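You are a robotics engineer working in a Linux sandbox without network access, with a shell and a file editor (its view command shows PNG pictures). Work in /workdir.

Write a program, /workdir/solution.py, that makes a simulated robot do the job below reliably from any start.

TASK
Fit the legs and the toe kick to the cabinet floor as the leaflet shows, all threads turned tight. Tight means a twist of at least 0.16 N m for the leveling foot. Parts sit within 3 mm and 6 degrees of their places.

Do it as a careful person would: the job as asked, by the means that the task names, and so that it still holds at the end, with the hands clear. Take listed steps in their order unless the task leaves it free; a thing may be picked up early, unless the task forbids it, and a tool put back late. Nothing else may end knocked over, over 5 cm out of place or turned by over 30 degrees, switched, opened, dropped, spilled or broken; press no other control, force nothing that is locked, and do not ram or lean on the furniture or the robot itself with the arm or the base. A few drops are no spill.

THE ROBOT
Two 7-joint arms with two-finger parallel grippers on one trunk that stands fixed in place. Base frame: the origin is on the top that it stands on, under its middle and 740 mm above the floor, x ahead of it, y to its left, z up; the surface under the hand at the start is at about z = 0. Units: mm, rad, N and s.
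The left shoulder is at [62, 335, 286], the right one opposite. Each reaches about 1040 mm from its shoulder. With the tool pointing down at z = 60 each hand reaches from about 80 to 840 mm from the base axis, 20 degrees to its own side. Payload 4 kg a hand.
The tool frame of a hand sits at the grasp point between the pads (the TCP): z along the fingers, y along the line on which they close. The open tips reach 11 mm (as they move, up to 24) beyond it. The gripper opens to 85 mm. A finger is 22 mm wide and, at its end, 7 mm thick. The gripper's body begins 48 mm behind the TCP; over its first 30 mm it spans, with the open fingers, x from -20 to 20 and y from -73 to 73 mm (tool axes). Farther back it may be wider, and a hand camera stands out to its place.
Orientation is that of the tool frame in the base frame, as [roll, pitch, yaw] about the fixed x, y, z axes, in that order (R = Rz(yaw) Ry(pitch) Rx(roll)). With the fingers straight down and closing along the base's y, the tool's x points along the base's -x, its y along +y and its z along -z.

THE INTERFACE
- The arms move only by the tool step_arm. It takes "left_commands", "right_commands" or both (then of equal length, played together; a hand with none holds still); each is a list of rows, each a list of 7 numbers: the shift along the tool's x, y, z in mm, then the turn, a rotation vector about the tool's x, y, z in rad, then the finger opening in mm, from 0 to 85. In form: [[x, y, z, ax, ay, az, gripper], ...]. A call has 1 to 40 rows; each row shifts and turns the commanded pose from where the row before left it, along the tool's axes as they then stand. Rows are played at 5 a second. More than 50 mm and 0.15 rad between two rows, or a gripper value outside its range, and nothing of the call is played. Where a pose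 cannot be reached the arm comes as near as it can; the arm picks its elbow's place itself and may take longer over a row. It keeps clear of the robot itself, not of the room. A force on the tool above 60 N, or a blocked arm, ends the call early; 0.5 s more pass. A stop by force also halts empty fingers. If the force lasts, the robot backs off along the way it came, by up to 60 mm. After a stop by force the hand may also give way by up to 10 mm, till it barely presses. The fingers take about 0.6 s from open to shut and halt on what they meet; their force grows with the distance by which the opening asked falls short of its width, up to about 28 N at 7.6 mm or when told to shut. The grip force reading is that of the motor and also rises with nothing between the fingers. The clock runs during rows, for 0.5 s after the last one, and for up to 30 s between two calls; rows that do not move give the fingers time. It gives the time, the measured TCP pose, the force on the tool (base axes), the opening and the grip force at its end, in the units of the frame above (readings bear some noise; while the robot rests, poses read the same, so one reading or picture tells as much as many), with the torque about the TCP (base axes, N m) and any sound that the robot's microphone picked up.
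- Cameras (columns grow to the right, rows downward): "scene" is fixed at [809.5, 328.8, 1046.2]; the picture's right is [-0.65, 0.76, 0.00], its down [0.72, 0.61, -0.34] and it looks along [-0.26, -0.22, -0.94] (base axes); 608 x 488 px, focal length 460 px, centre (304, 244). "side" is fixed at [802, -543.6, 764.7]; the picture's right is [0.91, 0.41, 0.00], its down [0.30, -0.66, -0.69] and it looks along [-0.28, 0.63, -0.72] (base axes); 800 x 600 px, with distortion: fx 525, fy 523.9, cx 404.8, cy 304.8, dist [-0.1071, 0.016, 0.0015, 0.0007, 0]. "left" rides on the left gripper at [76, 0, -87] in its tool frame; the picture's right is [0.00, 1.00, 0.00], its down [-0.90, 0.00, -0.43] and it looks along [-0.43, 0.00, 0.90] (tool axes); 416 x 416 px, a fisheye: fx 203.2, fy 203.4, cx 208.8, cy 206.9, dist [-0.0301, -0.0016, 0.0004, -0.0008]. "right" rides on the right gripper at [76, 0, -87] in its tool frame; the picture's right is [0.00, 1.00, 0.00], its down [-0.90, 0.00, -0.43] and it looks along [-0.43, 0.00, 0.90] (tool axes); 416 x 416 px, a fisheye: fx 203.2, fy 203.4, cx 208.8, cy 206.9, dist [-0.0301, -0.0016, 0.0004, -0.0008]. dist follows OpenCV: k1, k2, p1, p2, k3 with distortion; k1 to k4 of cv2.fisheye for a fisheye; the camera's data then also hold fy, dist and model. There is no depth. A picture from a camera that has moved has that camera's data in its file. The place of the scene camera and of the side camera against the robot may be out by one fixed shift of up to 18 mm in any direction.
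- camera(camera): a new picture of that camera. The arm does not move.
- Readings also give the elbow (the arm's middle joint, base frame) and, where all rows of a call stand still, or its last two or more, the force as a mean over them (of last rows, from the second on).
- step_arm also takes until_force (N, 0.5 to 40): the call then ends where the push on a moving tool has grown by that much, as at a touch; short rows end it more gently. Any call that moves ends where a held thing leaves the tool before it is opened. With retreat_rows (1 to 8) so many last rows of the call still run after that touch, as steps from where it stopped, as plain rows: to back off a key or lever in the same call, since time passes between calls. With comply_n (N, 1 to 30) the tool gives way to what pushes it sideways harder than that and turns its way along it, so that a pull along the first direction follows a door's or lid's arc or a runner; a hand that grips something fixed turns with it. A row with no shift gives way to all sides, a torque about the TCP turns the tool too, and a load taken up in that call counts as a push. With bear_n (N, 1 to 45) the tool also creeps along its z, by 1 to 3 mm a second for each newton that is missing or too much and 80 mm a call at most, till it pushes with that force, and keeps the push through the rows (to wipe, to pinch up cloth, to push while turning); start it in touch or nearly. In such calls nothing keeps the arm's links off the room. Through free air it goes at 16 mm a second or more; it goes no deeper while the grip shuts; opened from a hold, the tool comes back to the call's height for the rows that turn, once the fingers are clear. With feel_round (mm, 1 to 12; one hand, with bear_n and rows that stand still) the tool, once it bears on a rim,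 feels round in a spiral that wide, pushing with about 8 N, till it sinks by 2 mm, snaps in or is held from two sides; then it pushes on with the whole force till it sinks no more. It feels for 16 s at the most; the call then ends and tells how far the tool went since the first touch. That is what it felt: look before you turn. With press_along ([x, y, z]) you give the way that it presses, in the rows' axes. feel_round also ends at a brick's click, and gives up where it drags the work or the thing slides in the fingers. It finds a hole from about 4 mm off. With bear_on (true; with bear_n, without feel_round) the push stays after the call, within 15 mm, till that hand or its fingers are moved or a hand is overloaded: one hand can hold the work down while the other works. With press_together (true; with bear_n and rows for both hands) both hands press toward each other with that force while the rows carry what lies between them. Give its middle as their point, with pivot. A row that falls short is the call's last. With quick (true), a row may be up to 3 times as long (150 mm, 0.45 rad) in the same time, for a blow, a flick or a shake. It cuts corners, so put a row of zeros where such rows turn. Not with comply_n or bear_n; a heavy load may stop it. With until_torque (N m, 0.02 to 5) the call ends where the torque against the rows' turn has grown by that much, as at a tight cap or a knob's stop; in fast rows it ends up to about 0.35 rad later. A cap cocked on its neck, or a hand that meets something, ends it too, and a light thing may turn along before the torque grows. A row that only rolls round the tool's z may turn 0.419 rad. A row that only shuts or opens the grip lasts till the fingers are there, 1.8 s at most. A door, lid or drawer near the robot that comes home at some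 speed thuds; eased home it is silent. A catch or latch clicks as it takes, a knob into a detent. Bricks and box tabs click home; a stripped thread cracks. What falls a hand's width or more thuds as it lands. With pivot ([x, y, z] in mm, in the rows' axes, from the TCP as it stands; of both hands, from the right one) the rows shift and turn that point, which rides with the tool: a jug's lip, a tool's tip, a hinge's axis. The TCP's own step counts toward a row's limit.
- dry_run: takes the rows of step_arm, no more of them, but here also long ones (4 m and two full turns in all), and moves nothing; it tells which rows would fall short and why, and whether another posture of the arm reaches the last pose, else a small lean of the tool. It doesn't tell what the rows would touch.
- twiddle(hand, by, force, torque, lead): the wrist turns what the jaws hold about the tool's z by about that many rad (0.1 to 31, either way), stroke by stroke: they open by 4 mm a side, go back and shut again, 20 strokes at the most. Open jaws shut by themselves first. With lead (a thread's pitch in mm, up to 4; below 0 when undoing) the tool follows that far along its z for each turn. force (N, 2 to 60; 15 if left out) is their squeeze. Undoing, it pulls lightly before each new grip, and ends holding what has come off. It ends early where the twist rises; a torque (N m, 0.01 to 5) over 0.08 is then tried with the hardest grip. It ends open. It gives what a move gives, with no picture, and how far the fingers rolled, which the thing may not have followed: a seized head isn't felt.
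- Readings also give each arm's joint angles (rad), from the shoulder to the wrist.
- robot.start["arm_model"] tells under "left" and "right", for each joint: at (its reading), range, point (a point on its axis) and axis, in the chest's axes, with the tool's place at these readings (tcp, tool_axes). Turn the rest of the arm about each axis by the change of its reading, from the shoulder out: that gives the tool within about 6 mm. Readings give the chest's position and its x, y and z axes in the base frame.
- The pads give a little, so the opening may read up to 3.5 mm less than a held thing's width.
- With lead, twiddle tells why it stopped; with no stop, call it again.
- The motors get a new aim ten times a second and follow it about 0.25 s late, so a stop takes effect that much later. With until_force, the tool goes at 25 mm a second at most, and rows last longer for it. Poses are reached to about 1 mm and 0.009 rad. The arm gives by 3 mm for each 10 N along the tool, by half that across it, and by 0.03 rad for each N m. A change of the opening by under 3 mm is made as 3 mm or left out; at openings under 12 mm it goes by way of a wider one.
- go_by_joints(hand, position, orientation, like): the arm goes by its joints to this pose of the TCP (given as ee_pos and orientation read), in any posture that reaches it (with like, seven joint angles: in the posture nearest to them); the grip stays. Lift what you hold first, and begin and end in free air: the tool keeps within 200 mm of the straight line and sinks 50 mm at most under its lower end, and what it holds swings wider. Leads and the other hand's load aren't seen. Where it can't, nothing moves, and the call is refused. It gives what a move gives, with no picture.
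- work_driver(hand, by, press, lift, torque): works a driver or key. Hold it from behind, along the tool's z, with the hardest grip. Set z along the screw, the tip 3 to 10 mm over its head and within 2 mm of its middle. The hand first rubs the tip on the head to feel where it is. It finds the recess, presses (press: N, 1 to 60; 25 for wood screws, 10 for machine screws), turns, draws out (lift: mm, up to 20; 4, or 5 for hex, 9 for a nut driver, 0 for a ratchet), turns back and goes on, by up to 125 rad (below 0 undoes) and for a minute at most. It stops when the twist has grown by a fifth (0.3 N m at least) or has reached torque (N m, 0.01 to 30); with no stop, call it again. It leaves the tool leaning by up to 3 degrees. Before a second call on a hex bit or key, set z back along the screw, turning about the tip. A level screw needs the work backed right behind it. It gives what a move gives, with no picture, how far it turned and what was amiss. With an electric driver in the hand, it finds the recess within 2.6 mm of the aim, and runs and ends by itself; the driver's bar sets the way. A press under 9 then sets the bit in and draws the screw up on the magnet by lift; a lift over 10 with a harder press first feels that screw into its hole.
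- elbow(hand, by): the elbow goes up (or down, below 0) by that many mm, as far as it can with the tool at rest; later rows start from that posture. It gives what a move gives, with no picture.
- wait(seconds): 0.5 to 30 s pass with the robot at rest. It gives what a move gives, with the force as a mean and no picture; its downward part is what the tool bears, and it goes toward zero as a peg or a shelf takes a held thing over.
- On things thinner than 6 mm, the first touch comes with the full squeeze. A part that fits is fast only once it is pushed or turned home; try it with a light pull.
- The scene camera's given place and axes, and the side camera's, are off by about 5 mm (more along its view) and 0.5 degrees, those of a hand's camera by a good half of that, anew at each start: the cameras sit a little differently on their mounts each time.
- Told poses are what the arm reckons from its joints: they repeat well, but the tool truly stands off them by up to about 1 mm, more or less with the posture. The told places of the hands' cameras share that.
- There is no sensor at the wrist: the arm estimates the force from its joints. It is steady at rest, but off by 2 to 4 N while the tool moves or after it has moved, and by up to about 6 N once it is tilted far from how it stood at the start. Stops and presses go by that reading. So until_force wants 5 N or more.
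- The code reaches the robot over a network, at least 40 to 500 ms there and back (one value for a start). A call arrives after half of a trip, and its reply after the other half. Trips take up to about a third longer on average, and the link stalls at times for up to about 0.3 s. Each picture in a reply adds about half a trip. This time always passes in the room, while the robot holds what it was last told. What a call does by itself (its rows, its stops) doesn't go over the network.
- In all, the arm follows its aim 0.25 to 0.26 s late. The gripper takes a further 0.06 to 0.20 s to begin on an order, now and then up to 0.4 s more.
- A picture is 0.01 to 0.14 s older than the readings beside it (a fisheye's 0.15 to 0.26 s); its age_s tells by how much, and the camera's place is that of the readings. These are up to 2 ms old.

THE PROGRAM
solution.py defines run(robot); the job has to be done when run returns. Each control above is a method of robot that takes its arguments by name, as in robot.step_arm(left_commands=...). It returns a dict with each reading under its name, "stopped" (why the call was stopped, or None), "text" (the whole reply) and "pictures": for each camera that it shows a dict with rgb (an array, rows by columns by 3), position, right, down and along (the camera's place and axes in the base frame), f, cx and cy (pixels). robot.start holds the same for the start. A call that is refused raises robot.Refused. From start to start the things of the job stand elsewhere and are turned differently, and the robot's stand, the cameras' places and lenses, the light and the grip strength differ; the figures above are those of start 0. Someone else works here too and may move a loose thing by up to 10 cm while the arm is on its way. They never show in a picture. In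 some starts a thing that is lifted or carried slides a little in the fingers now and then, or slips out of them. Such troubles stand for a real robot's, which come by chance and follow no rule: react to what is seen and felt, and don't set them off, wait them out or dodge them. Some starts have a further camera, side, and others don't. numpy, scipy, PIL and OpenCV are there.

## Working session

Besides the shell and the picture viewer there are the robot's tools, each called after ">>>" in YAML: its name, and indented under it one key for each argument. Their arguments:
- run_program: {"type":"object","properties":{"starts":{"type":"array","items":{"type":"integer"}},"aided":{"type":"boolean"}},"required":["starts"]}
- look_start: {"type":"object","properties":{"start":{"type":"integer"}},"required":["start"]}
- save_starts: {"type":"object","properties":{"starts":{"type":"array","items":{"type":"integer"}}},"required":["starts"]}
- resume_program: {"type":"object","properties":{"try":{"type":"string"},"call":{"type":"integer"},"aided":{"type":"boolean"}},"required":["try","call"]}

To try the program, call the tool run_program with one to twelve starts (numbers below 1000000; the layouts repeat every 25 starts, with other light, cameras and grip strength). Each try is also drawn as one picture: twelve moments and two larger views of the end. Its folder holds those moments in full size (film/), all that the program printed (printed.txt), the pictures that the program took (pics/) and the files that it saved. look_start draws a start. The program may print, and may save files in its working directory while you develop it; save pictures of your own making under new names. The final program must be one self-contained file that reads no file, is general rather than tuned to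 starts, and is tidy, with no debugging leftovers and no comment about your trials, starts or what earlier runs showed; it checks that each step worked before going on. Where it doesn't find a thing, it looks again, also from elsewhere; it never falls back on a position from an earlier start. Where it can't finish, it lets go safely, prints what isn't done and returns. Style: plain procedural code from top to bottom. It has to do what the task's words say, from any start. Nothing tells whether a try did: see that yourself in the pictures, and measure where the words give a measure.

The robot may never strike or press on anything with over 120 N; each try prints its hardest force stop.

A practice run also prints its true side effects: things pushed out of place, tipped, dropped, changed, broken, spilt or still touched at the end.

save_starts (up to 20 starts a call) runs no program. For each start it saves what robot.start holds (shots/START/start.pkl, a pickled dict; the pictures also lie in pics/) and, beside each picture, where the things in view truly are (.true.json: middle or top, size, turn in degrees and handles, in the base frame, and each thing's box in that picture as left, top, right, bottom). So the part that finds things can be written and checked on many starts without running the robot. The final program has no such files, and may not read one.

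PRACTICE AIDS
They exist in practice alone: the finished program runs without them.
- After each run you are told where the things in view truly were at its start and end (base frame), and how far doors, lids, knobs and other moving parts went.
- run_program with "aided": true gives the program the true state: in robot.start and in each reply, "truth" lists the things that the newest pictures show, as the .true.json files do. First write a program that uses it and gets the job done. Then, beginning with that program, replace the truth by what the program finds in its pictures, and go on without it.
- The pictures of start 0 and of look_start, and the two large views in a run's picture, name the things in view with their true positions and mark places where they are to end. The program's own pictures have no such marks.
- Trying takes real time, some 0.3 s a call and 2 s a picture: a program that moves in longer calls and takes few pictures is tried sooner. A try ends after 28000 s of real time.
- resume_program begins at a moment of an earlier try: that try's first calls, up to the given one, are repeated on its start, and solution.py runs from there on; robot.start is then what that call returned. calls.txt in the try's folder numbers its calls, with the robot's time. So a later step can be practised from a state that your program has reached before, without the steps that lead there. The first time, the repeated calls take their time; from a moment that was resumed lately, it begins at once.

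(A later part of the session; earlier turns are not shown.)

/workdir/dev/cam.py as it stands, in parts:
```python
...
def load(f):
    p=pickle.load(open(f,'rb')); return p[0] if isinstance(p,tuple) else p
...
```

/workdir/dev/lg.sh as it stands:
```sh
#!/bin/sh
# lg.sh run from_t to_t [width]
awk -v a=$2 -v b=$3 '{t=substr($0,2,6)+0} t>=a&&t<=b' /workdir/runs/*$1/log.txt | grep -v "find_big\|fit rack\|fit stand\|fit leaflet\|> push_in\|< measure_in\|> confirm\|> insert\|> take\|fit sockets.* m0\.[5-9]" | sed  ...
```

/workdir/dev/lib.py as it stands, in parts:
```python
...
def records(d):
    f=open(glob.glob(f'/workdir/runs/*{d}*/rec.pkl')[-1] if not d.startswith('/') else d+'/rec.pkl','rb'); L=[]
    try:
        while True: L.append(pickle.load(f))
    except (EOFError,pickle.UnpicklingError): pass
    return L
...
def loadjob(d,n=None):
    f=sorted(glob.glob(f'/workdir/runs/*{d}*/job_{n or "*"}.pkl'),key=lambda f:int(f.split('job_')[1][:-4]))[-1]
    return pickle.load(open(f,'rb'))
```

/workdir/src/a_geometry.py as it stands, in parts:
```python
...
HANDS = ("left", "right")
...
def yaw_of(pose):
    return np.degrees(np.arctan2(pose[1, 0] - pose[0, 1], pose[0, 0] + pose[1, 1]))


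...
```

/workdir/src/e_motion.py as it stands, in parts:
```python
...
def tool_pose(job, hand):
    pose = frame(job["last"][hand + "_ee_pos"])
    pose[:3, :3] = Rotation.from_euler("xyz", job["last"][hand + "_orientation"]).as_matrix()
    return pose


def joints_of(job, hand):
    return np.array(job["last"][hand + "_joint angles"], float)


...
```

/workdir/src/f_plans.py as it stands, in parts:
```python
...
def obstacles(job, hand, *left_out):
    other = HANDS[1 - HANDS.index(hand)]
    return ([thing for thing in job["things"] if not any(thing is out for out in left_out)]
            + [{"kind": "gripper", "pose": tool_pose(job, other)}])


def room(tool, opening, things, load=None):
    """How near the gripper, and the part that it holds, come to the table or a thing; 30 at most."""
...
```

```bash
cd /workdir; dev/lg.sh 024_start32 100 600 190 | grep -v "TRAVEL FAILED" | head -90; sed -n 70,100p runs/024_start32/calls.txt | cut -c1-220
```

```text
[116.0 #53] < calibrate right (503.9 -27.6 0.0|y-0.3 t0.0) [15] => [(502.8 -25.6 0.0|y-0.2 t0.0) 0.79]
[142.8 #64] < calibrate left (503.9 -27.6 0.0|y-0.3 t0.0) [15] => [(505.4 -26.5 0.0|y-0.3 t0.0) 0.79]
[142.8 #64] < calibrate_cameras => True
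[142.8 #64] identify [379. 298. 61.] board(391.6 294.0 33.5|y0.0 t0.1) m0.64 p0.49 err[1.9 -1. -1. ] dyaw 0.0 tt 0
[142.8 #64] identify [680. -54. 49.] tube(677.8 -54.4 0.8|y21.5 t0.1) m0.66 p0.60 err[-0.3 0.5 0.8] dyaw -2.5 tt 0
[142.8 #64] identify [564. 508. 38.] foot(565.4 507.9 0.1|y14.8 t1.8) m0.87 p0.75 err[2.8 -0.7 0.1] dyaw 14.8 tt 0
[142.8 #64] identify [337. -237. 49.] tube(337.6 -237.1 1.1|y7.7 t0.3) m0.80 p0.58 err[-1.2 -0.2 1.1] dyaw -1.3 tt 0
[142.8 #64] identify [645. -261. 49.] tube(643.8 -262.5 0.1|y52.7 t0.2) m0.78 p0.56 err[-0.4 -0.5 0.1] dyaw -1.3 tt 0
[142.8 #64] identify [465. -365. 54.] tube(464.2 -365.9 4.3|y-0.0 t0.2) m0.82 p0.57 err[-0.9 -0.7 0.3] dyaw -0.0 tt 0
[142.8 #64] identify [598. 305. 58.] foot(602.0 304.5 6.1|y14.8 t0.2) m0.89 p0.74 err[1.9 -0.6 0.1] dyaw 14.8 tt 0
[142.8 #64] identify [517. 305. 58.] foot(517.8 304.8 6.0|y14.6 t1.9) m0.90 p0.75 err[2.2 -0.5 0. ] dyaw 14.6 tt 0
[142.8 #64] identify [598. 222. 58.] foot(602.0 218.8 6.2|y15.3 t1.0) m0.83 p0.76 err[1.9 -0.9 0.2] dyaw -14.7 tt 0
[142.8 #64] identify [516. 389. 59.] ring(506.8 389.7 33.7|y0.0 t0.9) m0.84 p0.58 err[2.2 -0.4 -0.3] dyaw 0.0 tt 0
[142.8 #64] identify [598. 389. 59.] ring(591.8 389.8 34.2|y0.3 t0.8) m0.89 p0.57 err[2.4 -0.3 0.1] dyaw 0.3 tt 0
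[142.8 #64] > search_legs 
[142.8 #64] SET 0 /workdir/runs/024_start32
[142.8 #64] > inspect right tube(677.8 -54.4 0.8|y21.5 t0.1)
[185.1 #70] refine tube 2 (676.1 -55.3 0.1|y24.4 t0.1) m0.86 d [-1.7 -0.9 -0.7] err[-1.8 -0.3 0.1] dyaw 0.4 tt 0
[198.7 #73] fit tube 1 (677.2 -56.8 -0.2|y24.3 t0.5) m0.82 d [1.1 -1.5 -0.3] err[-0.6 -2.2 -0.2] dyaw 0.3 tt 0
[206.4 #77] < take => True
[206.4 #77] > lay_down tube(677.7 -56.8 80.0|y24.0 t0.5) plan<right w32 o56 cost7.1 lean60>
[207.9 #79] REFUSED go_by_joints it found no way there; nothing moved
[209.3 #81] REFUSED go_by_joints it found no way there; nothing moved
[209.3 #82] REFUSED go_by_joints it found no way there; nothing moved
[209.3 #82] < lay_down => False
[209.3 #82] > inspect right tube(337.6 -237.1 1.1|y7.7 t0.3)
[209.3 #82] > search_near right tube(337.6 -237.1 1.1|y7.7 t0.3) []
[209.3 #82] > search_legs [337.76 -237.21 46.09] 70
[209.3 #82] > survey 
[212.0 #83] * right {} p [680.1 -74.6 285.6] F [-1.7 4.2 -1.5] w 85.1 dt2.7 heard: thud
[285.7 #117] identify [384. 293. 64.] board(391.8 294.7 33.7|y-0.1 t0.2) m0.70 p0.46 err[2. -0.4 -0.8] dyaw -0.1 tt 0
[285.7 #117] identify [337. -236. 49.] tube(338.0 -237.0 0.9|y6.0 t0.2) m0.74 p0.57 err[-1.1 -0.1 0.9] dyaw -3.0 tt 0
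[285.7 #117] identify [647. -261. 49.] tube(643.9 -262.3 0.3|y48.9 t0.1) m0.71 p0.50 err[-0.2 -0.3 0.3] dyaw -5.1 tt 0
[285.7 #117] identify [464. -366. 54.] tube(463.7 -365.6 3.4|y0.0 t0.4) m0.83 p0.55 err[-1. -0.5 -0.6] dyaw 0.0 tt 0
[285.7 #117] identify [601. -79. 27.] tube(649.7 -48.2 15.3|y-42.0 t87.8) m0.63 p0.75 err[-1.5 -0.8 1.1] dyaw 11.0 tt 90
[285.7 #117] identify [514. 389. 54.] ring(506.7 389.8 34.4|y0.1 t0.7) m0.85 p0.53 err[2.3 -0.3 0.3] dyaw 0.1 tt 0
[285.7 #117] identify [598. 306. 59.] foot(601.8 304.4 5.9|y-16.1 t0.2) m0.85 p0.66 err[1.9 -0.6 -0.1] dyaw 13.9 tt 0
[285.7 #117] identify [516. 306. 58.] foot(517.2 304.8 5.9|y15.3 t0.9) m0.87 p0.67 err[2. -0.4 -0.1] dyaw -14.7 tt 0
[285.7 #117] identify [597. 222. 58.] foot(601.6 219.5 5.9|y14.6 t0.9) m0.81 p0.69 err[1.9 -0.6 -0.1] dyaw 14.6 tt 0
[285.7 #117] identify [598. 389. 59.] ring(592.4 389.9 33.7|y0.1 t1.1) m0.88 p0.50 err[2.7 -0.2 -0.2] dyaw 0.1 tt 0
[285.7 #117] identify [364. -133. 65.] None 
[285.7 #117] identify [508. 73. 64.] None 
[285.7 #117] identify [364. 70. 64.] None 
[285.7 #117] identify [508. -128. 64.] None 
[285.7 #117] identify [279. 58. 43.] None 
[285.7 #117] identify [268. 142. 48.] None 
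[285.7 #117] identify [252. -13. 64.] None 
[285.7 #117] identify [268. 58. 47.] None 
[285.7 #117] identify [392. -648. 43.] None 
[285.7 #117] identify [234. -77. 74.] None 
[285.7 #117] > search_legs 
[285.7 #117] > inspect right tube(643.8 -262.5 0.1|y52.7 t0.2) m0.78 p0.56
[285.7 #117] > search_near right tube(643.8 -262.5 0.1|y52.7 t0.2) []
[285.7 #117] > search_legs [643.6 -262.48 45.12] 70
[285.7 #117] > fit_part tube 2
[285.7 #117] < choose tube 2 => [tube(643.9 -262.3 0.3|y48.9 t0.1) plan<right w32 o56 cost0.1 lean0> True]
[285.7 #117] > inspect right tube(643.9 -262.3 0.3|y48.9 t0.1)
[323.9 #122] refine tube 2 (642.8 -263.0 0.0|y54.3 t0.2) m0.72 d [-1.1 -0.7 -0.3] err[-1.1 -1. 0. ] dyaw 0.3 tt 0
[323.9 #122] < choose tube 2 => [tube(642.8 -263.0 0.0|y54.3 t0.2) plan<right w32 o56 cost0.1 lean0> True]
[329.1 #125] fit tube 1 (643.1 -263.5 -0.1|y53.9 t0.2) m0.80 d [0.4 -0.5 -0.1] err[-0.7 -1.5 -0.1] dyaw -0.1 tt 0
[336.3 #129] < take => True
[342.1 #133] refine tube 1 (361.6 44.7 74.4|y90.6 t0.6) m0.78 d [0.1 -0.4 0.2] err[-0.8 -2. 0.4] dyaw -0.4 tt 1
[347.7 #137] * right {'until_force': 6} p [359.9 75.4 118.9] F [-0.5 -0.5 -1.3] w 31.9 dt1.9 row 6: TOUCH
[347.7 #137] lower 2 6 => 7.56
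[350.6 #138] * right {'bear_n': 10, 'feel_round': 3} p [360.3 75.5 98.4] F [-1.1 0. 2.1] w 31.9 dt2.9 the right tool went since the first touch: [0.3, 0.1, -20.6] row 10: it sank and bears a
[351.6 #139] lower 2 8 => 2.07
[351.6 #139] < push_in => 0.07
[354.8 #141] < insert => True
[354.8 #142] fit tube 1 (359.8 75.9 17.1|y90.6 t0.5) m0.79 d [-0.3 0.6 -0.9] err[-0.1 -0.5 -0.9] dyaw 0.6 tt 0
[354.8 #142] < confirm => True
[354.8 #142] > fit_part tube 0
[354.8 #142] < choose tube 0 => [tube(463.7 -365.6 3.4|y0.0 t0.4) plan<right w32 o56 cost0.0 lean0> True]
[354.8 #142] > inspect right tube(463.7 -365.6 3.4|y0.0 t0.4)
[364.0 #148] refine tube 2 (464.3 -365.5 3.8|y0.0 t0.2) m0.86 d [0.5 0.1 0.4] err[-0.7 -0.7 -0.2] dyaw 0.0 tt 0
[364.0 #148] < choose tube 0 => [tube(464.3 -365.5 3.8|y0.0 t0.2) plan<right w32 o56 cost0.0 lean0> True]
[368.1 #150] fit tube 1 (463.5 -364.5 3.7|y0.2 t0.1) m0.84 d [-0.8 1. -0.1] err[-1.6 0.5 -0.3] dyaw 0.2 tt 0
[375.8 #154] < take => True
[381.6 #158] refine tube 1 (477.9 59.9 74.8|y89.3 t0.3) m0.85 d [-0.5 -0.5 0.1] err[-1.3 -1. -0.2] dyaw -0.7 tt 0
[386.3 #161] lower 2 6 => 0.20
[387.4 #162] lower 4 9 => 0.49
[389.1 #163] lower 2 8 => 1.79
[389.1 #163] < push_in => -0.21
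[392.1 #165] < insert => True
[392.1 #166] fit tube 1 (503.3 76.3 16.4|y90.2 t0.4) m0.88 d [0.1 0.4 -1.6] err[-1.8 -1. -1.6] dyaw 0.2 tt 0
[392.1 #166] < confirm => True
[392.1 #166] > fit_part tube 3
[392.1 #166] < choose tube 3 => [tube(338.0 -237.0 0.9|y6.0 t0.2) plan<right w32 o56 cost0.7 lean10> True]
[392.1 #166] > inspect right tube(338.0 -237.0 0.9|y6.0 t0.2)
[400.8 #172] refine tube 2 (337.9 -236.6 0.6|y9.6 t0.4) m0.84 d [-0.1 0.5 -0.3] err[-0.8 0.3 0.6] dyaw 0.6 tt 0
[400.8 #172] < choose tube 3 => [tube(337.9 -236.6 0.6|y9.6 t0.4) plan<right w32 o56 cost0.7 lean10> True]
70 185.1 s camera
71 187.3 s step_arm
72 198.7 s go_by_joints
73 198.8 s camera
74 200.1 s step_arm
75 202.5 s step_arm
76 204.2 s step_arm
77 206.4 s step_arm
78 207.9 s step_arm
79 209.3 s step_arm
80 212.0 s step_arm
81 217.4 s go_by_joints
82 222.4 s go_by_joints
83 222.5 s camera
84 224.9 s go_by_joints
85 225.0 s camera
86 227.4 s go_by_joints
87 227.5 s camera
88 229.3 s go_by_joints
89 229.3 s camera
90 231.8 s go_by_joints
91 231.9 s camera
92 233.8 s go_by_joints
93 233.9 s camera
94 236.2 s go_by_joints
95 236.2 s camera
96 248.7 s go_by_joints
97 248.8 s camera
98 254.3 s go_by_joints
99 259.6 s go_by_joints
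100 259.6 s camera
```

View /workdir/runs/024_start32/film.png

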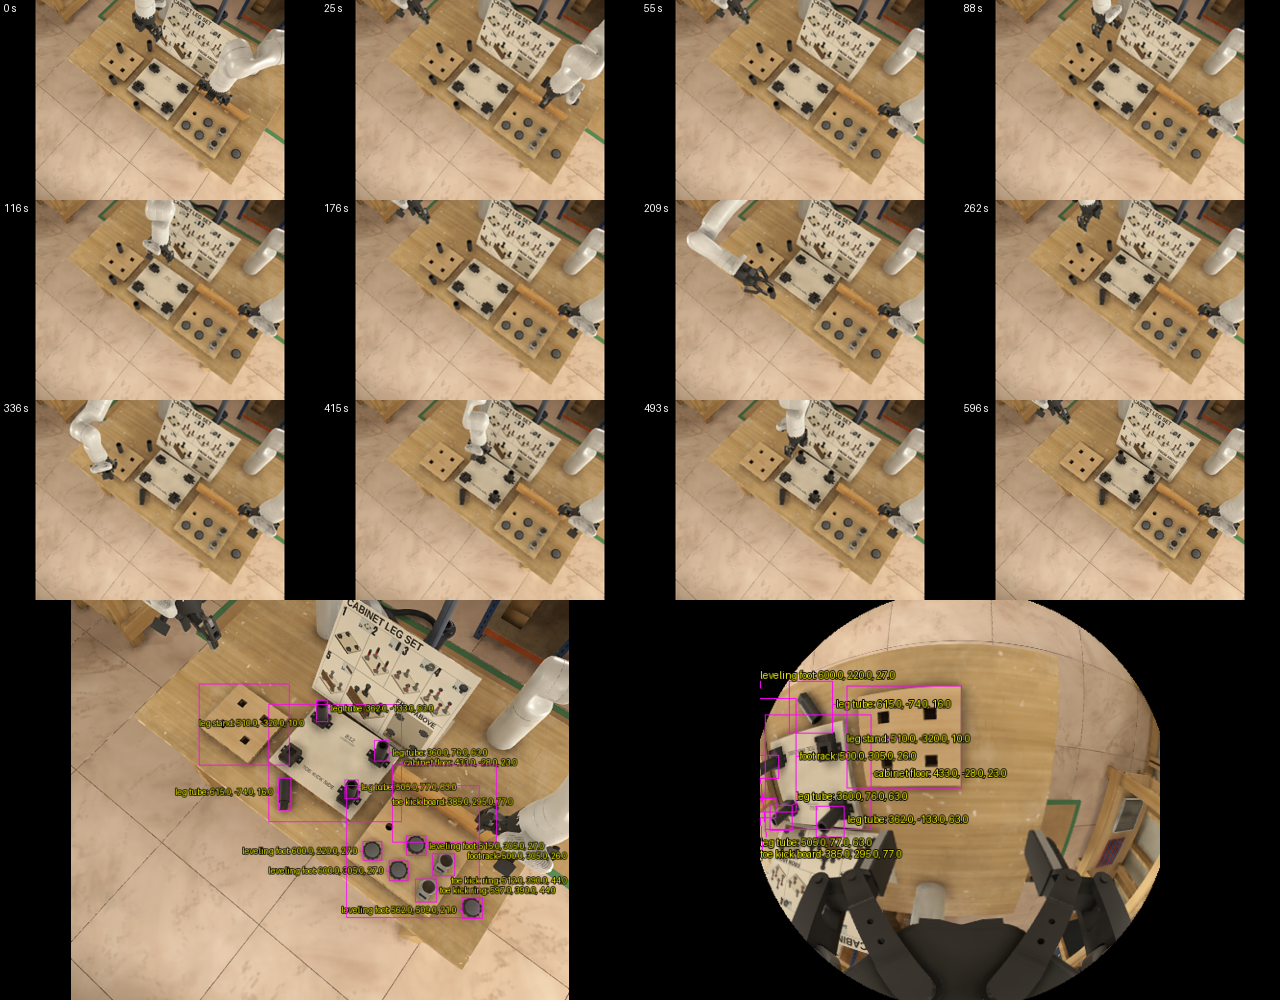

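```bash
cd /workdir/dev; cat lib.py; cat > t28.py <<'E'
import sys,pickle,numpy as np
f=open('/workdir/runs/%s/rec.pkl'%sys.argv[1],'rb'); st=pickle.load(f); n=0; last=None; t0,t1=float(sys.argv[2]),float(sys.argv[3])
while True:
    try: name,k,r=pickle.load(f)
    except EOFError: break
    n+=1
    if isinstance(r,str): print(n,'refused',name,k.get('position'),np.round(k.get('like',[]),2)); continue
    if not t0<=r['time']<=t1: continue
    T={o['name']:o['centre'] for o in (r.get('truth') or []) if 'floor' in o['name']}
    h=k.get('hand') or k.get('camera') or ('left' if 'left_commands' in k else 'right')
    print(n,r['time'],name,h,r.get(h+'_ee_pos'),r.get(h+'_joint angles'),np.round(k.get('like',[]),2),T)
E
python3 t28.py 024_start32 142 265 | cut -c1-230; cat ../runs/024_start32/printed.txt
```

```text
import glob,pickle,sys,time
for _f in sorted(glob.glob('/workdir/src/[a-z]_*.py')): exec(compile(open(_f).read(),_f,'exec'))
sys.path.insert(0,'/workdir/dev')
from cam import gam,grid
np.set_printoptions(precision=2,suppress=True,linewidth=200)
def loadview(f):
    p,t=pickle.load(open(f,'rb')); v=view_of(p,p['hand'],p['tool'],p['width']); v['truth']=t; v['name']=f.split('/')[-1][:-4]; return v
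def loadrun(d):
    job={'mounts':{h:np.eye(4) for h in HANDS}}
    sv=[loadview(f) for f in sorted(glob.glob(d+'/sv_*.pkl'))]; cal=[loadview(f) for f in sorted(glob.glob(d+'/cal_*.pkl'))]
    job['wood']={h:wood_colour([v for v in sv if v['hand']==h]) for h in HANDS}
    for v in sv+cal: develop(job,v)
    T={}
    for v in sv+cal:
        for o in v['truth']: T.setdefault((o['name'],tuple(np.round(np.array(o['centre'])/30))),o)
    return job,sv,cal,list(T.values())
RUNS=['/workdir/runs/012_start26']+sorted(glob.glob('/workdir/runs/013_*'))
def overlay(v,things,s=2,others=()):
    im=cv2.resize(gam(v['rgb'][...,::-1],0.7),None,fx=s,fy=s,interpolation=cv2.INTER_CUBIC)
    for k,T in things:
        P,o,_=outline(SHAPES[k],T,v,others)
        for a in project(v,apply(T,P)): cv2.circle(im,tuple(((a+.5)*s).astype(int)),1 if s>2 else 0,(0,255,0),-1)
    return im
def crop(im,v,p,s,size):
    c=(project(v,np.array(p,float))*s).astype(int).clip(size//2,int(416*s)-size//2); return im[c[1]-size//2:c[1]+size//2,c[0]-size//2:c[0]+size//2]
def records(d):
    f=open(glob.glob(f'/workdir/runs/*{d}*/rec.pkl')[-1] if not d.startswith('/') else d+'/rec.pkl','rb'); L=[]
    try:
        while True: L.append(pickle.load(f))
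    except (EOFError,pickle.UnpicklingError): pass
    return L
def recviews(d):
    """views by call number"""
    L=records(d); job={'last':L[0]}; V={}
    for n,(name,k,r) in enumerate(L[1:],1):
        if isinstance(r,str): continue
        if name=='camera':
            h=k['camera']; V[n]=view_of(r['pictures'][h],h,tool_pose(job,h),job['last'][h+'_grip_width']); V[n]['truth']=r.get('truth')
        else: job['last']=r
    return V
def recjob(d):
    V=recviews(d); L=list(V.values()); sv=L[:20]
    job={'mounts':{h:np.eye(4) for h in HANDS},'wood':{h:wood_colour([v for v in sv if v['hand']==h]) for h in HANDS}}
    for v in L[:30]: develop(job,v)
    F,q=find_big('floor',sv)
    for h in HANDS: calibrate(job,h,F,[v for v in L[:30] if v['hand']==h])
    for v in L: develop(job,v)
    job['F']=F
    return job,V
def loadjob(d,n=None):
    f=sorted(glob.glob(f'/workdir/runs/*{d}*/job_{n or "*"}.pkl'),key=lambda f:int(f.split('job_')[1][:-4]))[-1]
    return pickle.load(open(f,'rb'))
Not done: tube 1
Not done: ring 1
Not done: ring 0
Not done: foot 3
Not done: foot 1
Not done: foot 2
Not done: foot 0
Not done: board 0
time 596.1 calls 272 cpu 150Traceback (most recent call last):
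  File "/workdir/dev/t28.py", line 8, in <module>
    if not t0<=r['time']<=t1: continue
               ~^^^^^^^^
KeyError: 'time'
```

```bash
cd /workdir; dev/lg.sh 024_start32 430 600 190 | head -50
```

```text
[431.7 #190] TRAVEL FAILED left (613.5 -74.8 132.1|y0.0 t180.0) no free way
[431.7 #190] TRAVEL FAILED left (583.7 -74.8 128.2|y180.0 t165.0) no free way
[431.7 #190] TRAVEL FAILED left (618.6 -45.5 128.2|y-100.0 t165.0) no free way
[431.7 #190] TRAVEL FAILED left (613.5 -74.8 132.1|y0.0 t180.0) no free way
[431.7 #190] TRAVEL FAILED left (583.7 -74.8 128.2|y180.0 t165.0) no free way
[431.7 #190] TRAVEL FAILED left (618.6 -45.5 128.2|y-100.0 t165.0) no free way
[431.7 #190] > search_near left tube(649.7 -48.2 15.3|y-42.0 t87.8) []
[431.7 #190] TRAVEL FAILED left (583.7 -74.8 181.1|y180.0 t165.0) no free way
[431.7 #190] TRAVEL FAILED left (618.6 -45.5 181.1|y-100.0 t165.0) no free way
[431.7 #190] TRAVEL FAILED left (585.5 -85.0 181.1|y-160.0 t165.0) no free way
[431.7 #190] TRAVEL FAILED left (583.7 -74.8 181.1|y180.0 t165.0) no free way
[431.7 #190] TRAVEL FAILED left (618.6 -45.5 181.1|y-100.0 t165.0) no free way
[431.7 #190] TRAVEL FAILED left (585.5 -85.0 181.1|y-160.0 t165.0) no free way
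[431.7 #190] TRAVEL FAILED left (583.7 -74.8 181.1|y180.0 t165.0) no free way
[431.7 #190] TRAVEL FAILED left (618.6 -45.5 181.1|y-100.0 t165.0) no free way
[431.7 #190] TRAVEL FAILED left (585.5 -85.0 181.1|y-160.0 t165.0) no free way
[431.7 #190] TRAVEL FAILED left (583.7 -74.8 181.1|y180.0 t165.0) no free way
[431.7 #190] TRAVEL FAILED left (618.6 -45.5 181.1|y-100.0 t165.0) no free way
[431.7 #190] TRAVEL FAILED left (585.5 -85.0 181.1|y-160.0 t165.0) no free way
[431.7 #190] > search_legs [613.48 -74.8 17.07] 70
[431.7 #190] > survey 
[431.7 #190] TRAVEL FAILED left (596.4 493.8 272.6|y0.0 t180.0) no free way
[431.7 #190] TRAVEL FAILED left (386.4 443.8 232.6|y0.0 t180.0) no free way
[431.7 #190] TRAVEL FAILED left (446.4 303.8 272.6|y0.0 t180.0) no free way
[431.7 #190] TRAVEL FAILED left (626.4 303.8 272.6|y0.0 t180.0) no free way
[431.7 #190] TRAVEL FAILED left (596.4 133.8 272.6|y0.0 t180.0) no free way
[431.7 #190] TRAVEL FAILED left (406.4 143.8 272.6|y0.0 t180.0) no free way
[431.7 #190] TRAVEL FAILED left (356.4 3.8 272.6|y0.0 t180.0) no free way
[431.7 #190] TRAVEL FAILED left (546.4 -6.2 272.6|y0.0 t180.0) no free way
[431.7 #190] TRAVEL FAILED left (396.4 223.8 272.6|y0.0 t180.0) no free way
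[431.7 #190] TRAVEL FAILED left (566.4 453.8 272.6|y0.0 t180.0) no free way
[469.1 #210] > survey 
[474.5 #211] TRAVEL FAILED left (616.1 499.0 240.2|y0.0 t180.0) no free way
[474.5 #211] TRAVEL FAILED left (406.1 449.0 200.2|y0.0 t180.0) no free way
[474.5 #211] TRAVEL FAILED left (466.1 309.0 240.2|y0.0 t180.0) no free way
[474.5 #211] TRAVEL FAILED left (646.1 309.0 240.2|y0.0 t180.0) no free way
[474.5 #211] TRAVEL FAILED left (616.1 139.0 240.2|y0.0 t180.0) no free way
[474.5 #211] TRAVEL FAILED left (426.1 149.0 240.2|y0.0 t180.0) no free way
[474.5 #211] TRAVEL FAILED left (376.1 9.0 240.2|y0.0 t180.0) no free way
[474.5 #211] TRAVEL FAILED left (566.1 -1.0 240.2|y0.0 t180.0) no free way
[474.5 #211] TRAVEL FAILED left (416.1 229.0 240.2|y0.0 t180.0) no free way
[474.5 #211] TRAVEL FAILED left (586.1 459.0 240.2|y0.0 t180.0) no free way
[510.5 #231] > survey 
[515.9 #232] TRAVEL FAILED left (611.4 452.0 283.8|y0.0 t180.0) no free way
[515.9 #232] TRAVEL FAILED left (401.4 402.0 243.8|y0.0 t180.0) no free way
[515.9 #232] TRAVEL FAILED left (461.4 262.0 283.8|y0.0 t180.0) no free way
[515.9 #232] TRAVEL FAILED left (641.4 262.0 283.8|y0.0 t180.0) no free way
[515.9 #232] TRAVEL FAILED left (611.4 92.0 283.8|y0.0 t180.0) no free way
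[515.9 #232] TRAVEL FAILED left (421.4 102.0 283.8|y0.0 t180.0) no free way
[515.9 #232] TRAVEL FAILED left (371.4 -38.0 283.8|y0.0 t180.0) no free way
```

```bash
cd /workdir/dev; cat > t28.py <<'E'
from lib import *
L=records(sys.argv[1]); t0,t1=float(sys.argv[2]),float(sys.argv[3]); t=0
for n,(name,k,r) in enumerate(L[1:],1):
    if isinstance(r,str):
        if t0<=t<=t1: print(n,'refused',name,np.round(k.get('position')),np.round(k.get('like',[]),2))
        continue
    t=r.get('time',t)
    if not t0<=t<=t1: continue
    T={o['name']:o['centre'] for o in (r.get('truth') or []) if 'floor' in o['name']}
    h=k.get('hand') or k.get('camera') or ('left' if 'left_commands' in k else 'right')
    print(n,t,name,h,r.get(h+'_ee_pos',''),r.get(h+'_joint angles',''),np.round(k.get('like',[]),2),*T.values())
E
python3 t28.py 024_start32 142 250 | cut -c1-200; cat > t29.py <<'E'
from lib import *
for n in (117,188):
    job=loadjob('024_start32',n)
    for t in job['things']: print(t['kind'],t['pose'][:3,3].round(),round(yaw_of(t['pose'])),t.get('socket'))
    for h in HANDS: print(h,tool_pose(job,h)[:3,3],joints_of(job,h),room(tool_pose(job,h),85,obstacles(job,h)))
E
python3 t29.py
```

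```text
63 142.8 go_by_joints left [424.2, 32.9, 199.8] [0.66, 0.478, -0.033, 1.59, 0.017, 1.072, -0.698] [ 0.69  0.48  0.    1.59 -0.    1.07 -0.69] [504.0, -25.0, 23.0]
64 142.8 camera left   [] [504.0, -25.0, 23.0]
65 176.3 go_by_joints left [480.0, 420.5, 289.9] [-0.197, 0.305, 0.024, 1.546, -0.009, 1.286, 0.222] [-0.21  0.31  0.    1.55 -0.    1.29  0.21] [504.0, -25.0, 23.0]
66 179.7 go_by_joints right [677.3, -54.1, 179.9] [0.422, 1.037, 0.021, 0.567, -0.021, 1.539, -0.415] [ 0.42  1.04  0.    0.57  0.    1.54 -0.42] [504.0, -25.0, 23.0]
67 180.7 step_arm right [678.5, -54.6, 160.7] [0.426, 1.044, 0.023, 0.614, -0.014, 1.484, -0.408] [] [504.0, -25.0, 23.0]
68 180.7 camera right   [] [504.0, -25.0, 23.0]
69 185.1 go_by_joints right [682.9, -84.0, 157.2] [0.258, 0.986, 0.007, 0.784, -0.272, 1.361, -1.595] [ 0.26  0.98  0.    0.79 -0.27  1.35 -1.6 ] [504.0, -25.0, 23.0]
70 185.1 camera right   [] [504.0, -25.0, 23.0]
71 187.3 step_arm right [682.9, -84.0, 157.2] [0.258, 0.986, 0.007, 0.784, -0.272, 1.361, -1.595] [] [504.0, -25.0, 23.0]
72 198.7 go_by_joints right [687.9, -124.3, 114.3] [-0.105, 1.25, -0.045, 0.822, -0.956, 1.508, 2.115] [-0.09  1.25  0.    0.83 -1.    1.52  2.12] [433.0, -28.0, 23.0]
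73 198.7 camera right   [] [433.0, -28.0, 23.0]
74 200.1 step_arm right [685.4, -105.0, 100.8] [-0.084, 1.26, -0.058, 0.855, -0.97, 1.459, 2.129] [] [433.0, -28.0, 23.0]
75 202.5 step_arm right [679.8, -74.5, 83.7] [-0.045, 1.272, -0.075, 0.89, -0.981, 1.395, 2.145] [] [433.0, -28.0, 23.0]
76 204.2 step_arm right [679.8, -74.7, 83.7] [-0.045, 1.272, -0.075, 0.89, -0.981, 1.395, 2.145] [] [433.0, -28.0, 23.0]
77 206.4 step_arm right [680.8, -74.4, 163.9] [-0.037, 1.148, -0.056, 0.894, -0.99, 1.463, 2.047] [] [433.0, -28.0, 23.0]
78 207.9 step_arm right [680.4, -74.4, 244.8] [-0.042, 1.052, -0.072, 0.838, -0.972, 1.539, 1.913] [] [433.0, -28.0, 23.0]
79 refused go_by_joints [ 508. -456.  245.] [-0.09  0.8   0.    1.02  0.28  1.83  0.03]
80 209.3 step_arm right [680.1, -74.6, 285.7] [-0.044, 1.016, -0.08, 0.782, -0.967, 1.585, 1.834] [] [433.0, -28.0, 23.0]
81 refused go_by_joints [ 508. -456.  259.] [-0.09  0.79  0.    0.99  0.29  1.87  0.04]
82 refused go_by_joints [ 508. -456.  215.] [-0.09  0.82  0.    1.07  0.28  1.76  0.  ]
83 212.0 step_arm right [680.1, -74.6, 285.6] [-0.044, 1.016, -0.08, 0.782, -0.967, 1.585, 1.834] [] [433.0, -28.0, 23.0]
84 217.4 go_by_joints right [480.3, -420.0, 290.0] [-0.187, 0.307, 0.038, 1.545, -0.014, 1.29, 0.232] [-0.21  0.31  0.    1.55  0.    1.29  0.21] [433.0, -28.0, 23.0]
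85 222.4 go_by_joints left [561.2, 499.2, 294.1] [-0.312, 0.545, 0.03, 1.161, -0.017, 1.44, -1.232] [-0.33  0.54  0.    1.16 -0.    1.44 -1.25] [433.0, -28.0, 23.0]
86 222.4 camera left   [] [433.0, -28.0, 23.0]
87 224.9 go_by_joints left [410.4, 308.7, 294.6] [0.01, 0.127, -0.052, 1.765, 0.005, 1.248, -1.635] [ 0.06  0.13  0.    1.76  0.    1.25 -1.63] [433.0, -28.0, 23.0]
88 224.9 camera left   [] [433.0, -28.0, 23.0]
89 227.4 go_by_joints left [591.5, 308.6, 294.0] [0.028, 0.553, -0.014, 1.148, 0.005, 1.443, -1.613] [ 0.04  0.55  0.    1.15  0.    1.44 -1.61] [433.0, -28.0, 23.0]
90 227.4 camera left   [] [433.0, -28.0, 23.0]
91 229.3 go_by_joints left [560.5, 138.5, 294.5] [0.37, 0.56, 0.014, 1.131, -0.009, 1.45, -1.929] [ 0.36  0.56  0.    1.13  0.    1.45 -1.94] [433.0, -28.0, 23.0]
92 229.3 camera left   [] [433.0, -28.0, 23.0]
93 231.8 go_by_joints left [370.7, 148.7, 295.0] [0.499, 0.145, -0.026, 1.744, 0.002, 1.251, -2.098] [ 0.53  0.15  0.    1.74  0.    1.25 -2.1 ] [433.0, -28.0, 23.0]
94 231.8 camera left   [] [433.0, -28.0, 23.0]
95 233.8 go_by_joints left [320.7, 8.3, 294.7] [0.855, 0.271, -0.04, 1.583, 0.01, 1.288, -2.468] [ 0.89  0.27  0.    1.58  0.    1.29 -2.46] [433.0, -28.0, 23.0]
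96 233.8 camera left   [] [433.0, -28.0, 23.0]
97 236.2 go_by_joints left [511.0, -1.4, 294.2] [0.642, 0.625, 0.028, 1.021, -0.019, 1.497, -2.19] [ 0.63  0.62  0.    1.02  0.    1.5  -2.2 ] [433.0, -28.0, 23.0]
98 236.2 camera left   [] [433.0, -28.0, 23.0]
99 248.7 go_by_joints left [530.9, 458.4, 294.9] [-0.29, 0.442, -0.035, 1.328, 0.016, 1.37, 1.824] [-0.27  0.44  0.    1.33  0.    1.37  1.84] [433.0, -28.0, 23.0]
100 248.7 camera left   [] [433.0, -28.0, 23.0]
floor [433. -29.   0.] 0 None
arm base [ 60. 330.   0.] 0 None
arm base [  60. -330.    0.] 0 None
rack [502. 305.   0.] 0 None
stand [ 510. -320.   -0.] 0 None
leaflet [593. 580.   0.] 90 None
board [392. 295.  34.] 0 None
tube [ 338. -237.    1.] 6 None
tube [ 644. -262.    0.] 49 None
tube [ 464. -366.    3.] 0 None
tube [650. -48.  15.] -42 None
ring [507. 390.  34.] 0 None
foot [602. 304.   6.] -16 None
foot [517. 305.   6.] 15 None
foot [602. 220.   6.] 15 None
ring [592. 390.  34.] 0 None
left [480.5 420.  289.9] [-0.21  0.31  0.01  1.55 -0.    1.29  0.22] 10.379825210086508
right [ 531.1 -420.9  294.6] [-0.22  0.42 -0.04  1.36  0.02  1.36  1.75] 30
floor [432. -29.   0.] 0 None
arm base [ 60. 330.   0.] 0 None
arm base [  60. -330.    0.] 0 None
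rack [502. 305.   0.] 0 None
stand [ 510. -320.   -0.] 0 None
leaflet [593. 580.   0.] 90 None
board [392. 295.  34.] 0 None
tube [ 361. -134.   17.] 0 3
tube [359.  76.  17.] 91 2
tube [504.  77.  16.] 90 0
tube [650. -48.  15.] -42 None
ring [507. 390.  34.] 0 None
foot [602. 304.   6.] -16 None
foot [517. 305.   6.] 15 None
foot [602. 220.   6.] 15 None
ring [592. 390.  34.] 0 None
left [480.5 420.  289.9] [-0.21  0.31  0.01  1.55 -0.    1.29  0.22] 10.379825210086508
right [ 373.9 -130.4  155.2] [ 0.51  0.46 -0.01  1.81 -0.05  1.05 -0.23] 30
```

```bash
cd /workdir; grep "find_big" runs/024_start32/log.txt | cut -c1-170; grep -h "find_big leaflet" runs/024_*/log.txt runs/023_*/log.txt| sed 's/.*=> //' | awk '{print $NF}' | tr '\n' ' '; echo; dev/lg.sh 024_start45 1040 1720 170 | grep -v "fit \|refine" | head -70
```

```text
[  90.5 #43]     < find_big floor [20] [arm base(60.1 330.0 0.0|y0.0 t0.0) arm base(60.1 -330.0 0.0|y0.0 t0.0)] => [(503.9 -27.6 -0.0|y-0.3 t0.0) 0.83]
[ 142.8 #64]   < find_big floor [20] [arm base(60.1 330.0 0.0|y0.0 t0.0) arm base(60.1 -330.0 0.0|y0.0 t0.0)] => [(503.8 -25.9 0.0|y-0.4 t0.0) 0.84]
[ 142.8 #64]   < find_big rack [20] [floor(503.8 -25.9 0.0|y-0.4 t0.0) arm base(60.1 330.0 0.0|y0.0 t0.0) arm base(60.1 -330.0 0.0|y0.0 t0.0)] => [(501.7 304.5 0.0|y0.0 t
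[ 142.8 #64]   < find_big stand [20] [floor(503.8 -25.9 0.0|y-0.4 t0.0) arm base(60.1 330.0 0.0|y0.0 t0.0) arm base(60.1 -330.0 0.0|y0.0 t0.0) rack(501.7 304.5 0.0|y0.0 t
[ 142.8 #64]   < find_big leaflet [20] [5] => [(191.0 -25.6 0.0|y-2.4 t0.0) 0.73]
[ 285.7 #117]       < find_big floor [16] [arm base(60.1 330.0 0.0|y0.0 t0.0) arm base(60.1 -330.0 0.0|y0.0 t0.0)] => [(432.9 -29.1 0.0|y0.1 t0.0) 0.78]
[ 285.7 #117]       < find_big rack [16] [floor(432.9 -29.1 0.0|y0.1 t0.0) arm base(60.1 330.0 0.0|y0.0 t0.0) arm base(60.1 -330.0 0.0|y0.0 t0.0)] => [(501.7 305.3 0.0|y-
[ 285.7 #117]       < find_big stand [16] [floor(432.9 -29.1 0.0|y0.1 t0.0) arm base(60.1 330.0 0.0|y0.0 t0.0) arm base(60.1 -330.0 0.0|y0.0 t0.0) rack(501.7 305.3 0.0|y-
[ 285.7 #117]       < find_big leaflet [16] [5] => [(593.1 579.5 0.0|y90.4 t0.0) 0.72]
0.80] 0.77] 0.69] 0.75] 0.73] 0.74] 0.75] 0.80] 0.72] 0.82] 0.82] 0.79] 0.79] 0.78] 0.79] 0.78] 0.81] 0.81] 0.79] 0.80] 0.80] 0.81] 0.79] 0.78] 0.79] 0.73] 0.72] 0.76] 0.62] 0.65] 0.79] 0.81] 0.80] 0.76] 0.79] 0.75] 0.81] 0.78] 0.79] 0.74] 0.80] 0.77] 0.68] 0.74] 0.71] 0.79] 0.72] 0.84] 0.77] 0.82] 0.78] 0.85] 0.65] 0.67] 0.66] 0.66] 0.70] 0.66] 0.66] 0.66] 0.73] 0.71] 0.75] 0.79] 0.72] 0.79] 0.81] 0.78] 0.74] 0.78] 0.79] 0.76] 0.77] 0.73] 0.74] 0.74] 0.73] 0.78] 0.77] 0.78] 
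[1040.5 #371] < take => True
[1045.9 #374] DROP foot hover (598.9 101.3 143.3|y-4.4 t0.3)
[1052.6 #378] > inspect left foot(598.9 101.3 143.3|y-4.4 t0.3)
[1057.2 #382] > search_near left foot(598.9 101.3 143.3|y-4.4 t0.3) [view view]
[1070.0 #386] identify [540. 148. 34.] foot(560.8 160.4 8.7|y-69.0 t62.4) m0.50 p0.92 err[1.1 0.2 0.4] dyaw 8.0 tt 63
[1070.0 #386] > search_legs [598.79 101.23 164.31] 70
[1070.0 #386] > fit_part foot 0
[1070.0 #386] < choose foot 0 => [foot(338.1 284.7 8.1|y-87.0 t62.8) plan<right w48 o72 cost8.2 lean60> False]
[1070.0 #386] > inspect right foot(338.1 284.7 8.1|y-87.0 t62.8)
[1118.5 #393] < choose foot 0 => [foot(335.7 283.3 6.1|y-88.2 t60.1) plan<right w48 o72 cost8.1 lean60> False]
[1172.8 #401] < take => True
[1172.8 #401] > lay_down foot(336.6 284.0 85.7|y-87.0 t60.2) plan<right w48 o72 cost8.1 lean60>
[1191.3 #406] * right {'until_force': 7} p [467.7 -20.3 53.8] F [0.6 0.6 1.8] w 48.4 dt5.8 row 21: TOUCH
[1191.3 #406] lower 4 7 => 10.78
[1194.7 #408] < lay_down => True
[1194.7 #408] > inspect right foot(436.8 -23.2 27.0|y92.6 t61.0)
[1201.8 #412] > fit_part foot 0
[1201.8 #412] < choose foot 0 => [foot(436.4 -22.2 25.6|y92.0 t60.8) plan<right w48 o72 cost3.0 lean30> True]
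[1219.5 #421] < take => True
[1232.4 #427] lower 2 6 => -0.88
[1234.3 #428] lower 2 8 => 4.23
[1234.3 #428] < push_in => 2.23
[1238.1 #430] < insert => True
[1238.1 #431] < confirm => True
[1238.1 #431] > tighten foot(601.5 69.1 94.8|y144.9 t0.0)
[1318.5 #440] * twiddle left {'by': 25} p [602.4 71.4 130.7] F [0.6 1.6 -0.8] w 71.6 dt64.5 fingers rolled: 15.708 strokes: 6
[1355.0 #441] * twiddle left {'by': 25} p [602.9 72.1 128.9] F [1. 0.4 -0.8] w 70.8 dt36.5 fingers rolled: 3.159 strokes: 4 stopped: the twist at the wrist rose to the to
[1358.2 #444] < confirm => True
[1358.2 #444] > fit_part foot 2
[1358.2 #444] < choose foot 2 => [foot(560.8 160.4 8.7|y-69.0 t62.4) None False]
[1358.2 #444] > inspect left foot(560.8 160.4 8.7|y-69.0 t62.4)
[1395.2 #448] > search_near left foot(560.8 160.4 8.7|y-69.0 t62.4) [view view]
[1410.0 #452] identify [538. 151. 31.] foot(560.7 160.7 9.1|y-69.7 t62.1) m0.47 p0.94 err[1.1 0.2 0.9] dyaw 7.3 tt 63
[1410.0 #452] > search_legs [544.06 152.23 18.39] 70
[1410.0 #452] < choose foot 2 => [foot(560.7 160.7 9.1|y-69.7 t62.1) None False]
[1410.0 #452] > shove foot(560.7 160.7 9.1|y-69.7 t62.1)
[1462.9 #460] > search_near left foot(560.7 160.7 9.1|y-69.7 t62.1)
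[1493.5 #470] identify [579. 146. 34.] foot(602.0 151.2 8.7|y-88.9 t62.2) m0.55 p0.94 err[0.8 0.7 0.4] dyaw 4.1 tt 63
[1493.5 #470] > search_legs [544.13 152.24 18.89] 70
[1493.5 #470] > fit_part foot 2
[1493.5 #470] < choose foot 2 => [foot(602.0 151.2 8.7|y-88.9 t62.2) None False]
[1493.5 #470] > inspect left foot(602.0 151.2 8.7|y-88.9 t62.2)
[1535.2 #474] > search_near left foot(602.0 151.2 8.7|y-88.9 t62.2) [view view]
[1546.1 #478] identify [581. 147. 36.] foot(602.3 151.4 9.4|y-61.0 t63.3) m0.52 p0.94 err[0.8 0.9 0.8] dyaw 2.0 tt 63
[1546.1 #478] > search_legs [583.77 147.7 18.44] 70
[1546.1 #478] < choose foot 2 => [foot(602.3 151.4 9.4|y-61.0 t63.3) None False]
[1546.1 #478] > shove foot(602.3 151.4 9.4|y-61.0 t63.3)
[1592.9 #485] > search_near left foot(602.3 151.4 9.4|y-61.0 t63.3)
[1621.4 #495] identify [609. 134. 40.] foot(639.6 140.5 8.5|y-103.0 t61.6) m0.67 p0.93 err[1.2 0.7 0.4] dyaw 4.0 tt 63
[1621.4 #495] > search_legs [583.81 147.88 18.82] 70
[1621.4 #495] > fit_part foot 2
[1621.4 #495] < choose foot 2 => [foot(639.6 140.5 8.5|y-103.0 t61.6) None False]
[1621.4 #495] > inspect left foot(639.6 140.5 8.5|y-103.0 t61.6)
[1659.5 #499] < choose foot 2 => [foot(639.5 140.3 9.5|y-103.8 t62.5) None False]
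[1659.5 #499] > shove foot(639.5 140.3 9.5|y-103.8 t62.5)
[1706.7 #506] > search_near left foot(639.5 140.3 9.5|y-103.8 t62.5)
```

```bash
cd /workdir/runs; ls 024_start45/film 024_start27/film; python3 -c "
import cv2,glob,numpy as np
a=[cv2.imread(sorted(glob.glob(d+'/film/*'))[-1]) for d in ('024_start45','024_start27')]
print([x.shape for x in a])
b=[cv2.imread(d+'/film.png')[600:] for d in ('024_start45','024_start27')]
cv2.imwrite('/workdir/v.png',np.vstack(b))"
```

```text
024_start27/film:
00_0s.png
01_48s.png
02_97s.png
03_175s.png
04_254s.png
05_353s.png
06_490s.png
07_749s.png
08_1135s.png
09_1332s.png
10_1586s.png
11_1852s.png

024_start45/film:
00_0s.png
01_63s.png
02_128s.png
03_252s.png
04_424s.png
05_660s.png
06_1162s.png
07_1465s.png
08_1868s.png
09_2340s.png
10_2881s.png
11_3510s.png
[(400, 640, 3), (400, 640, 3)]
```

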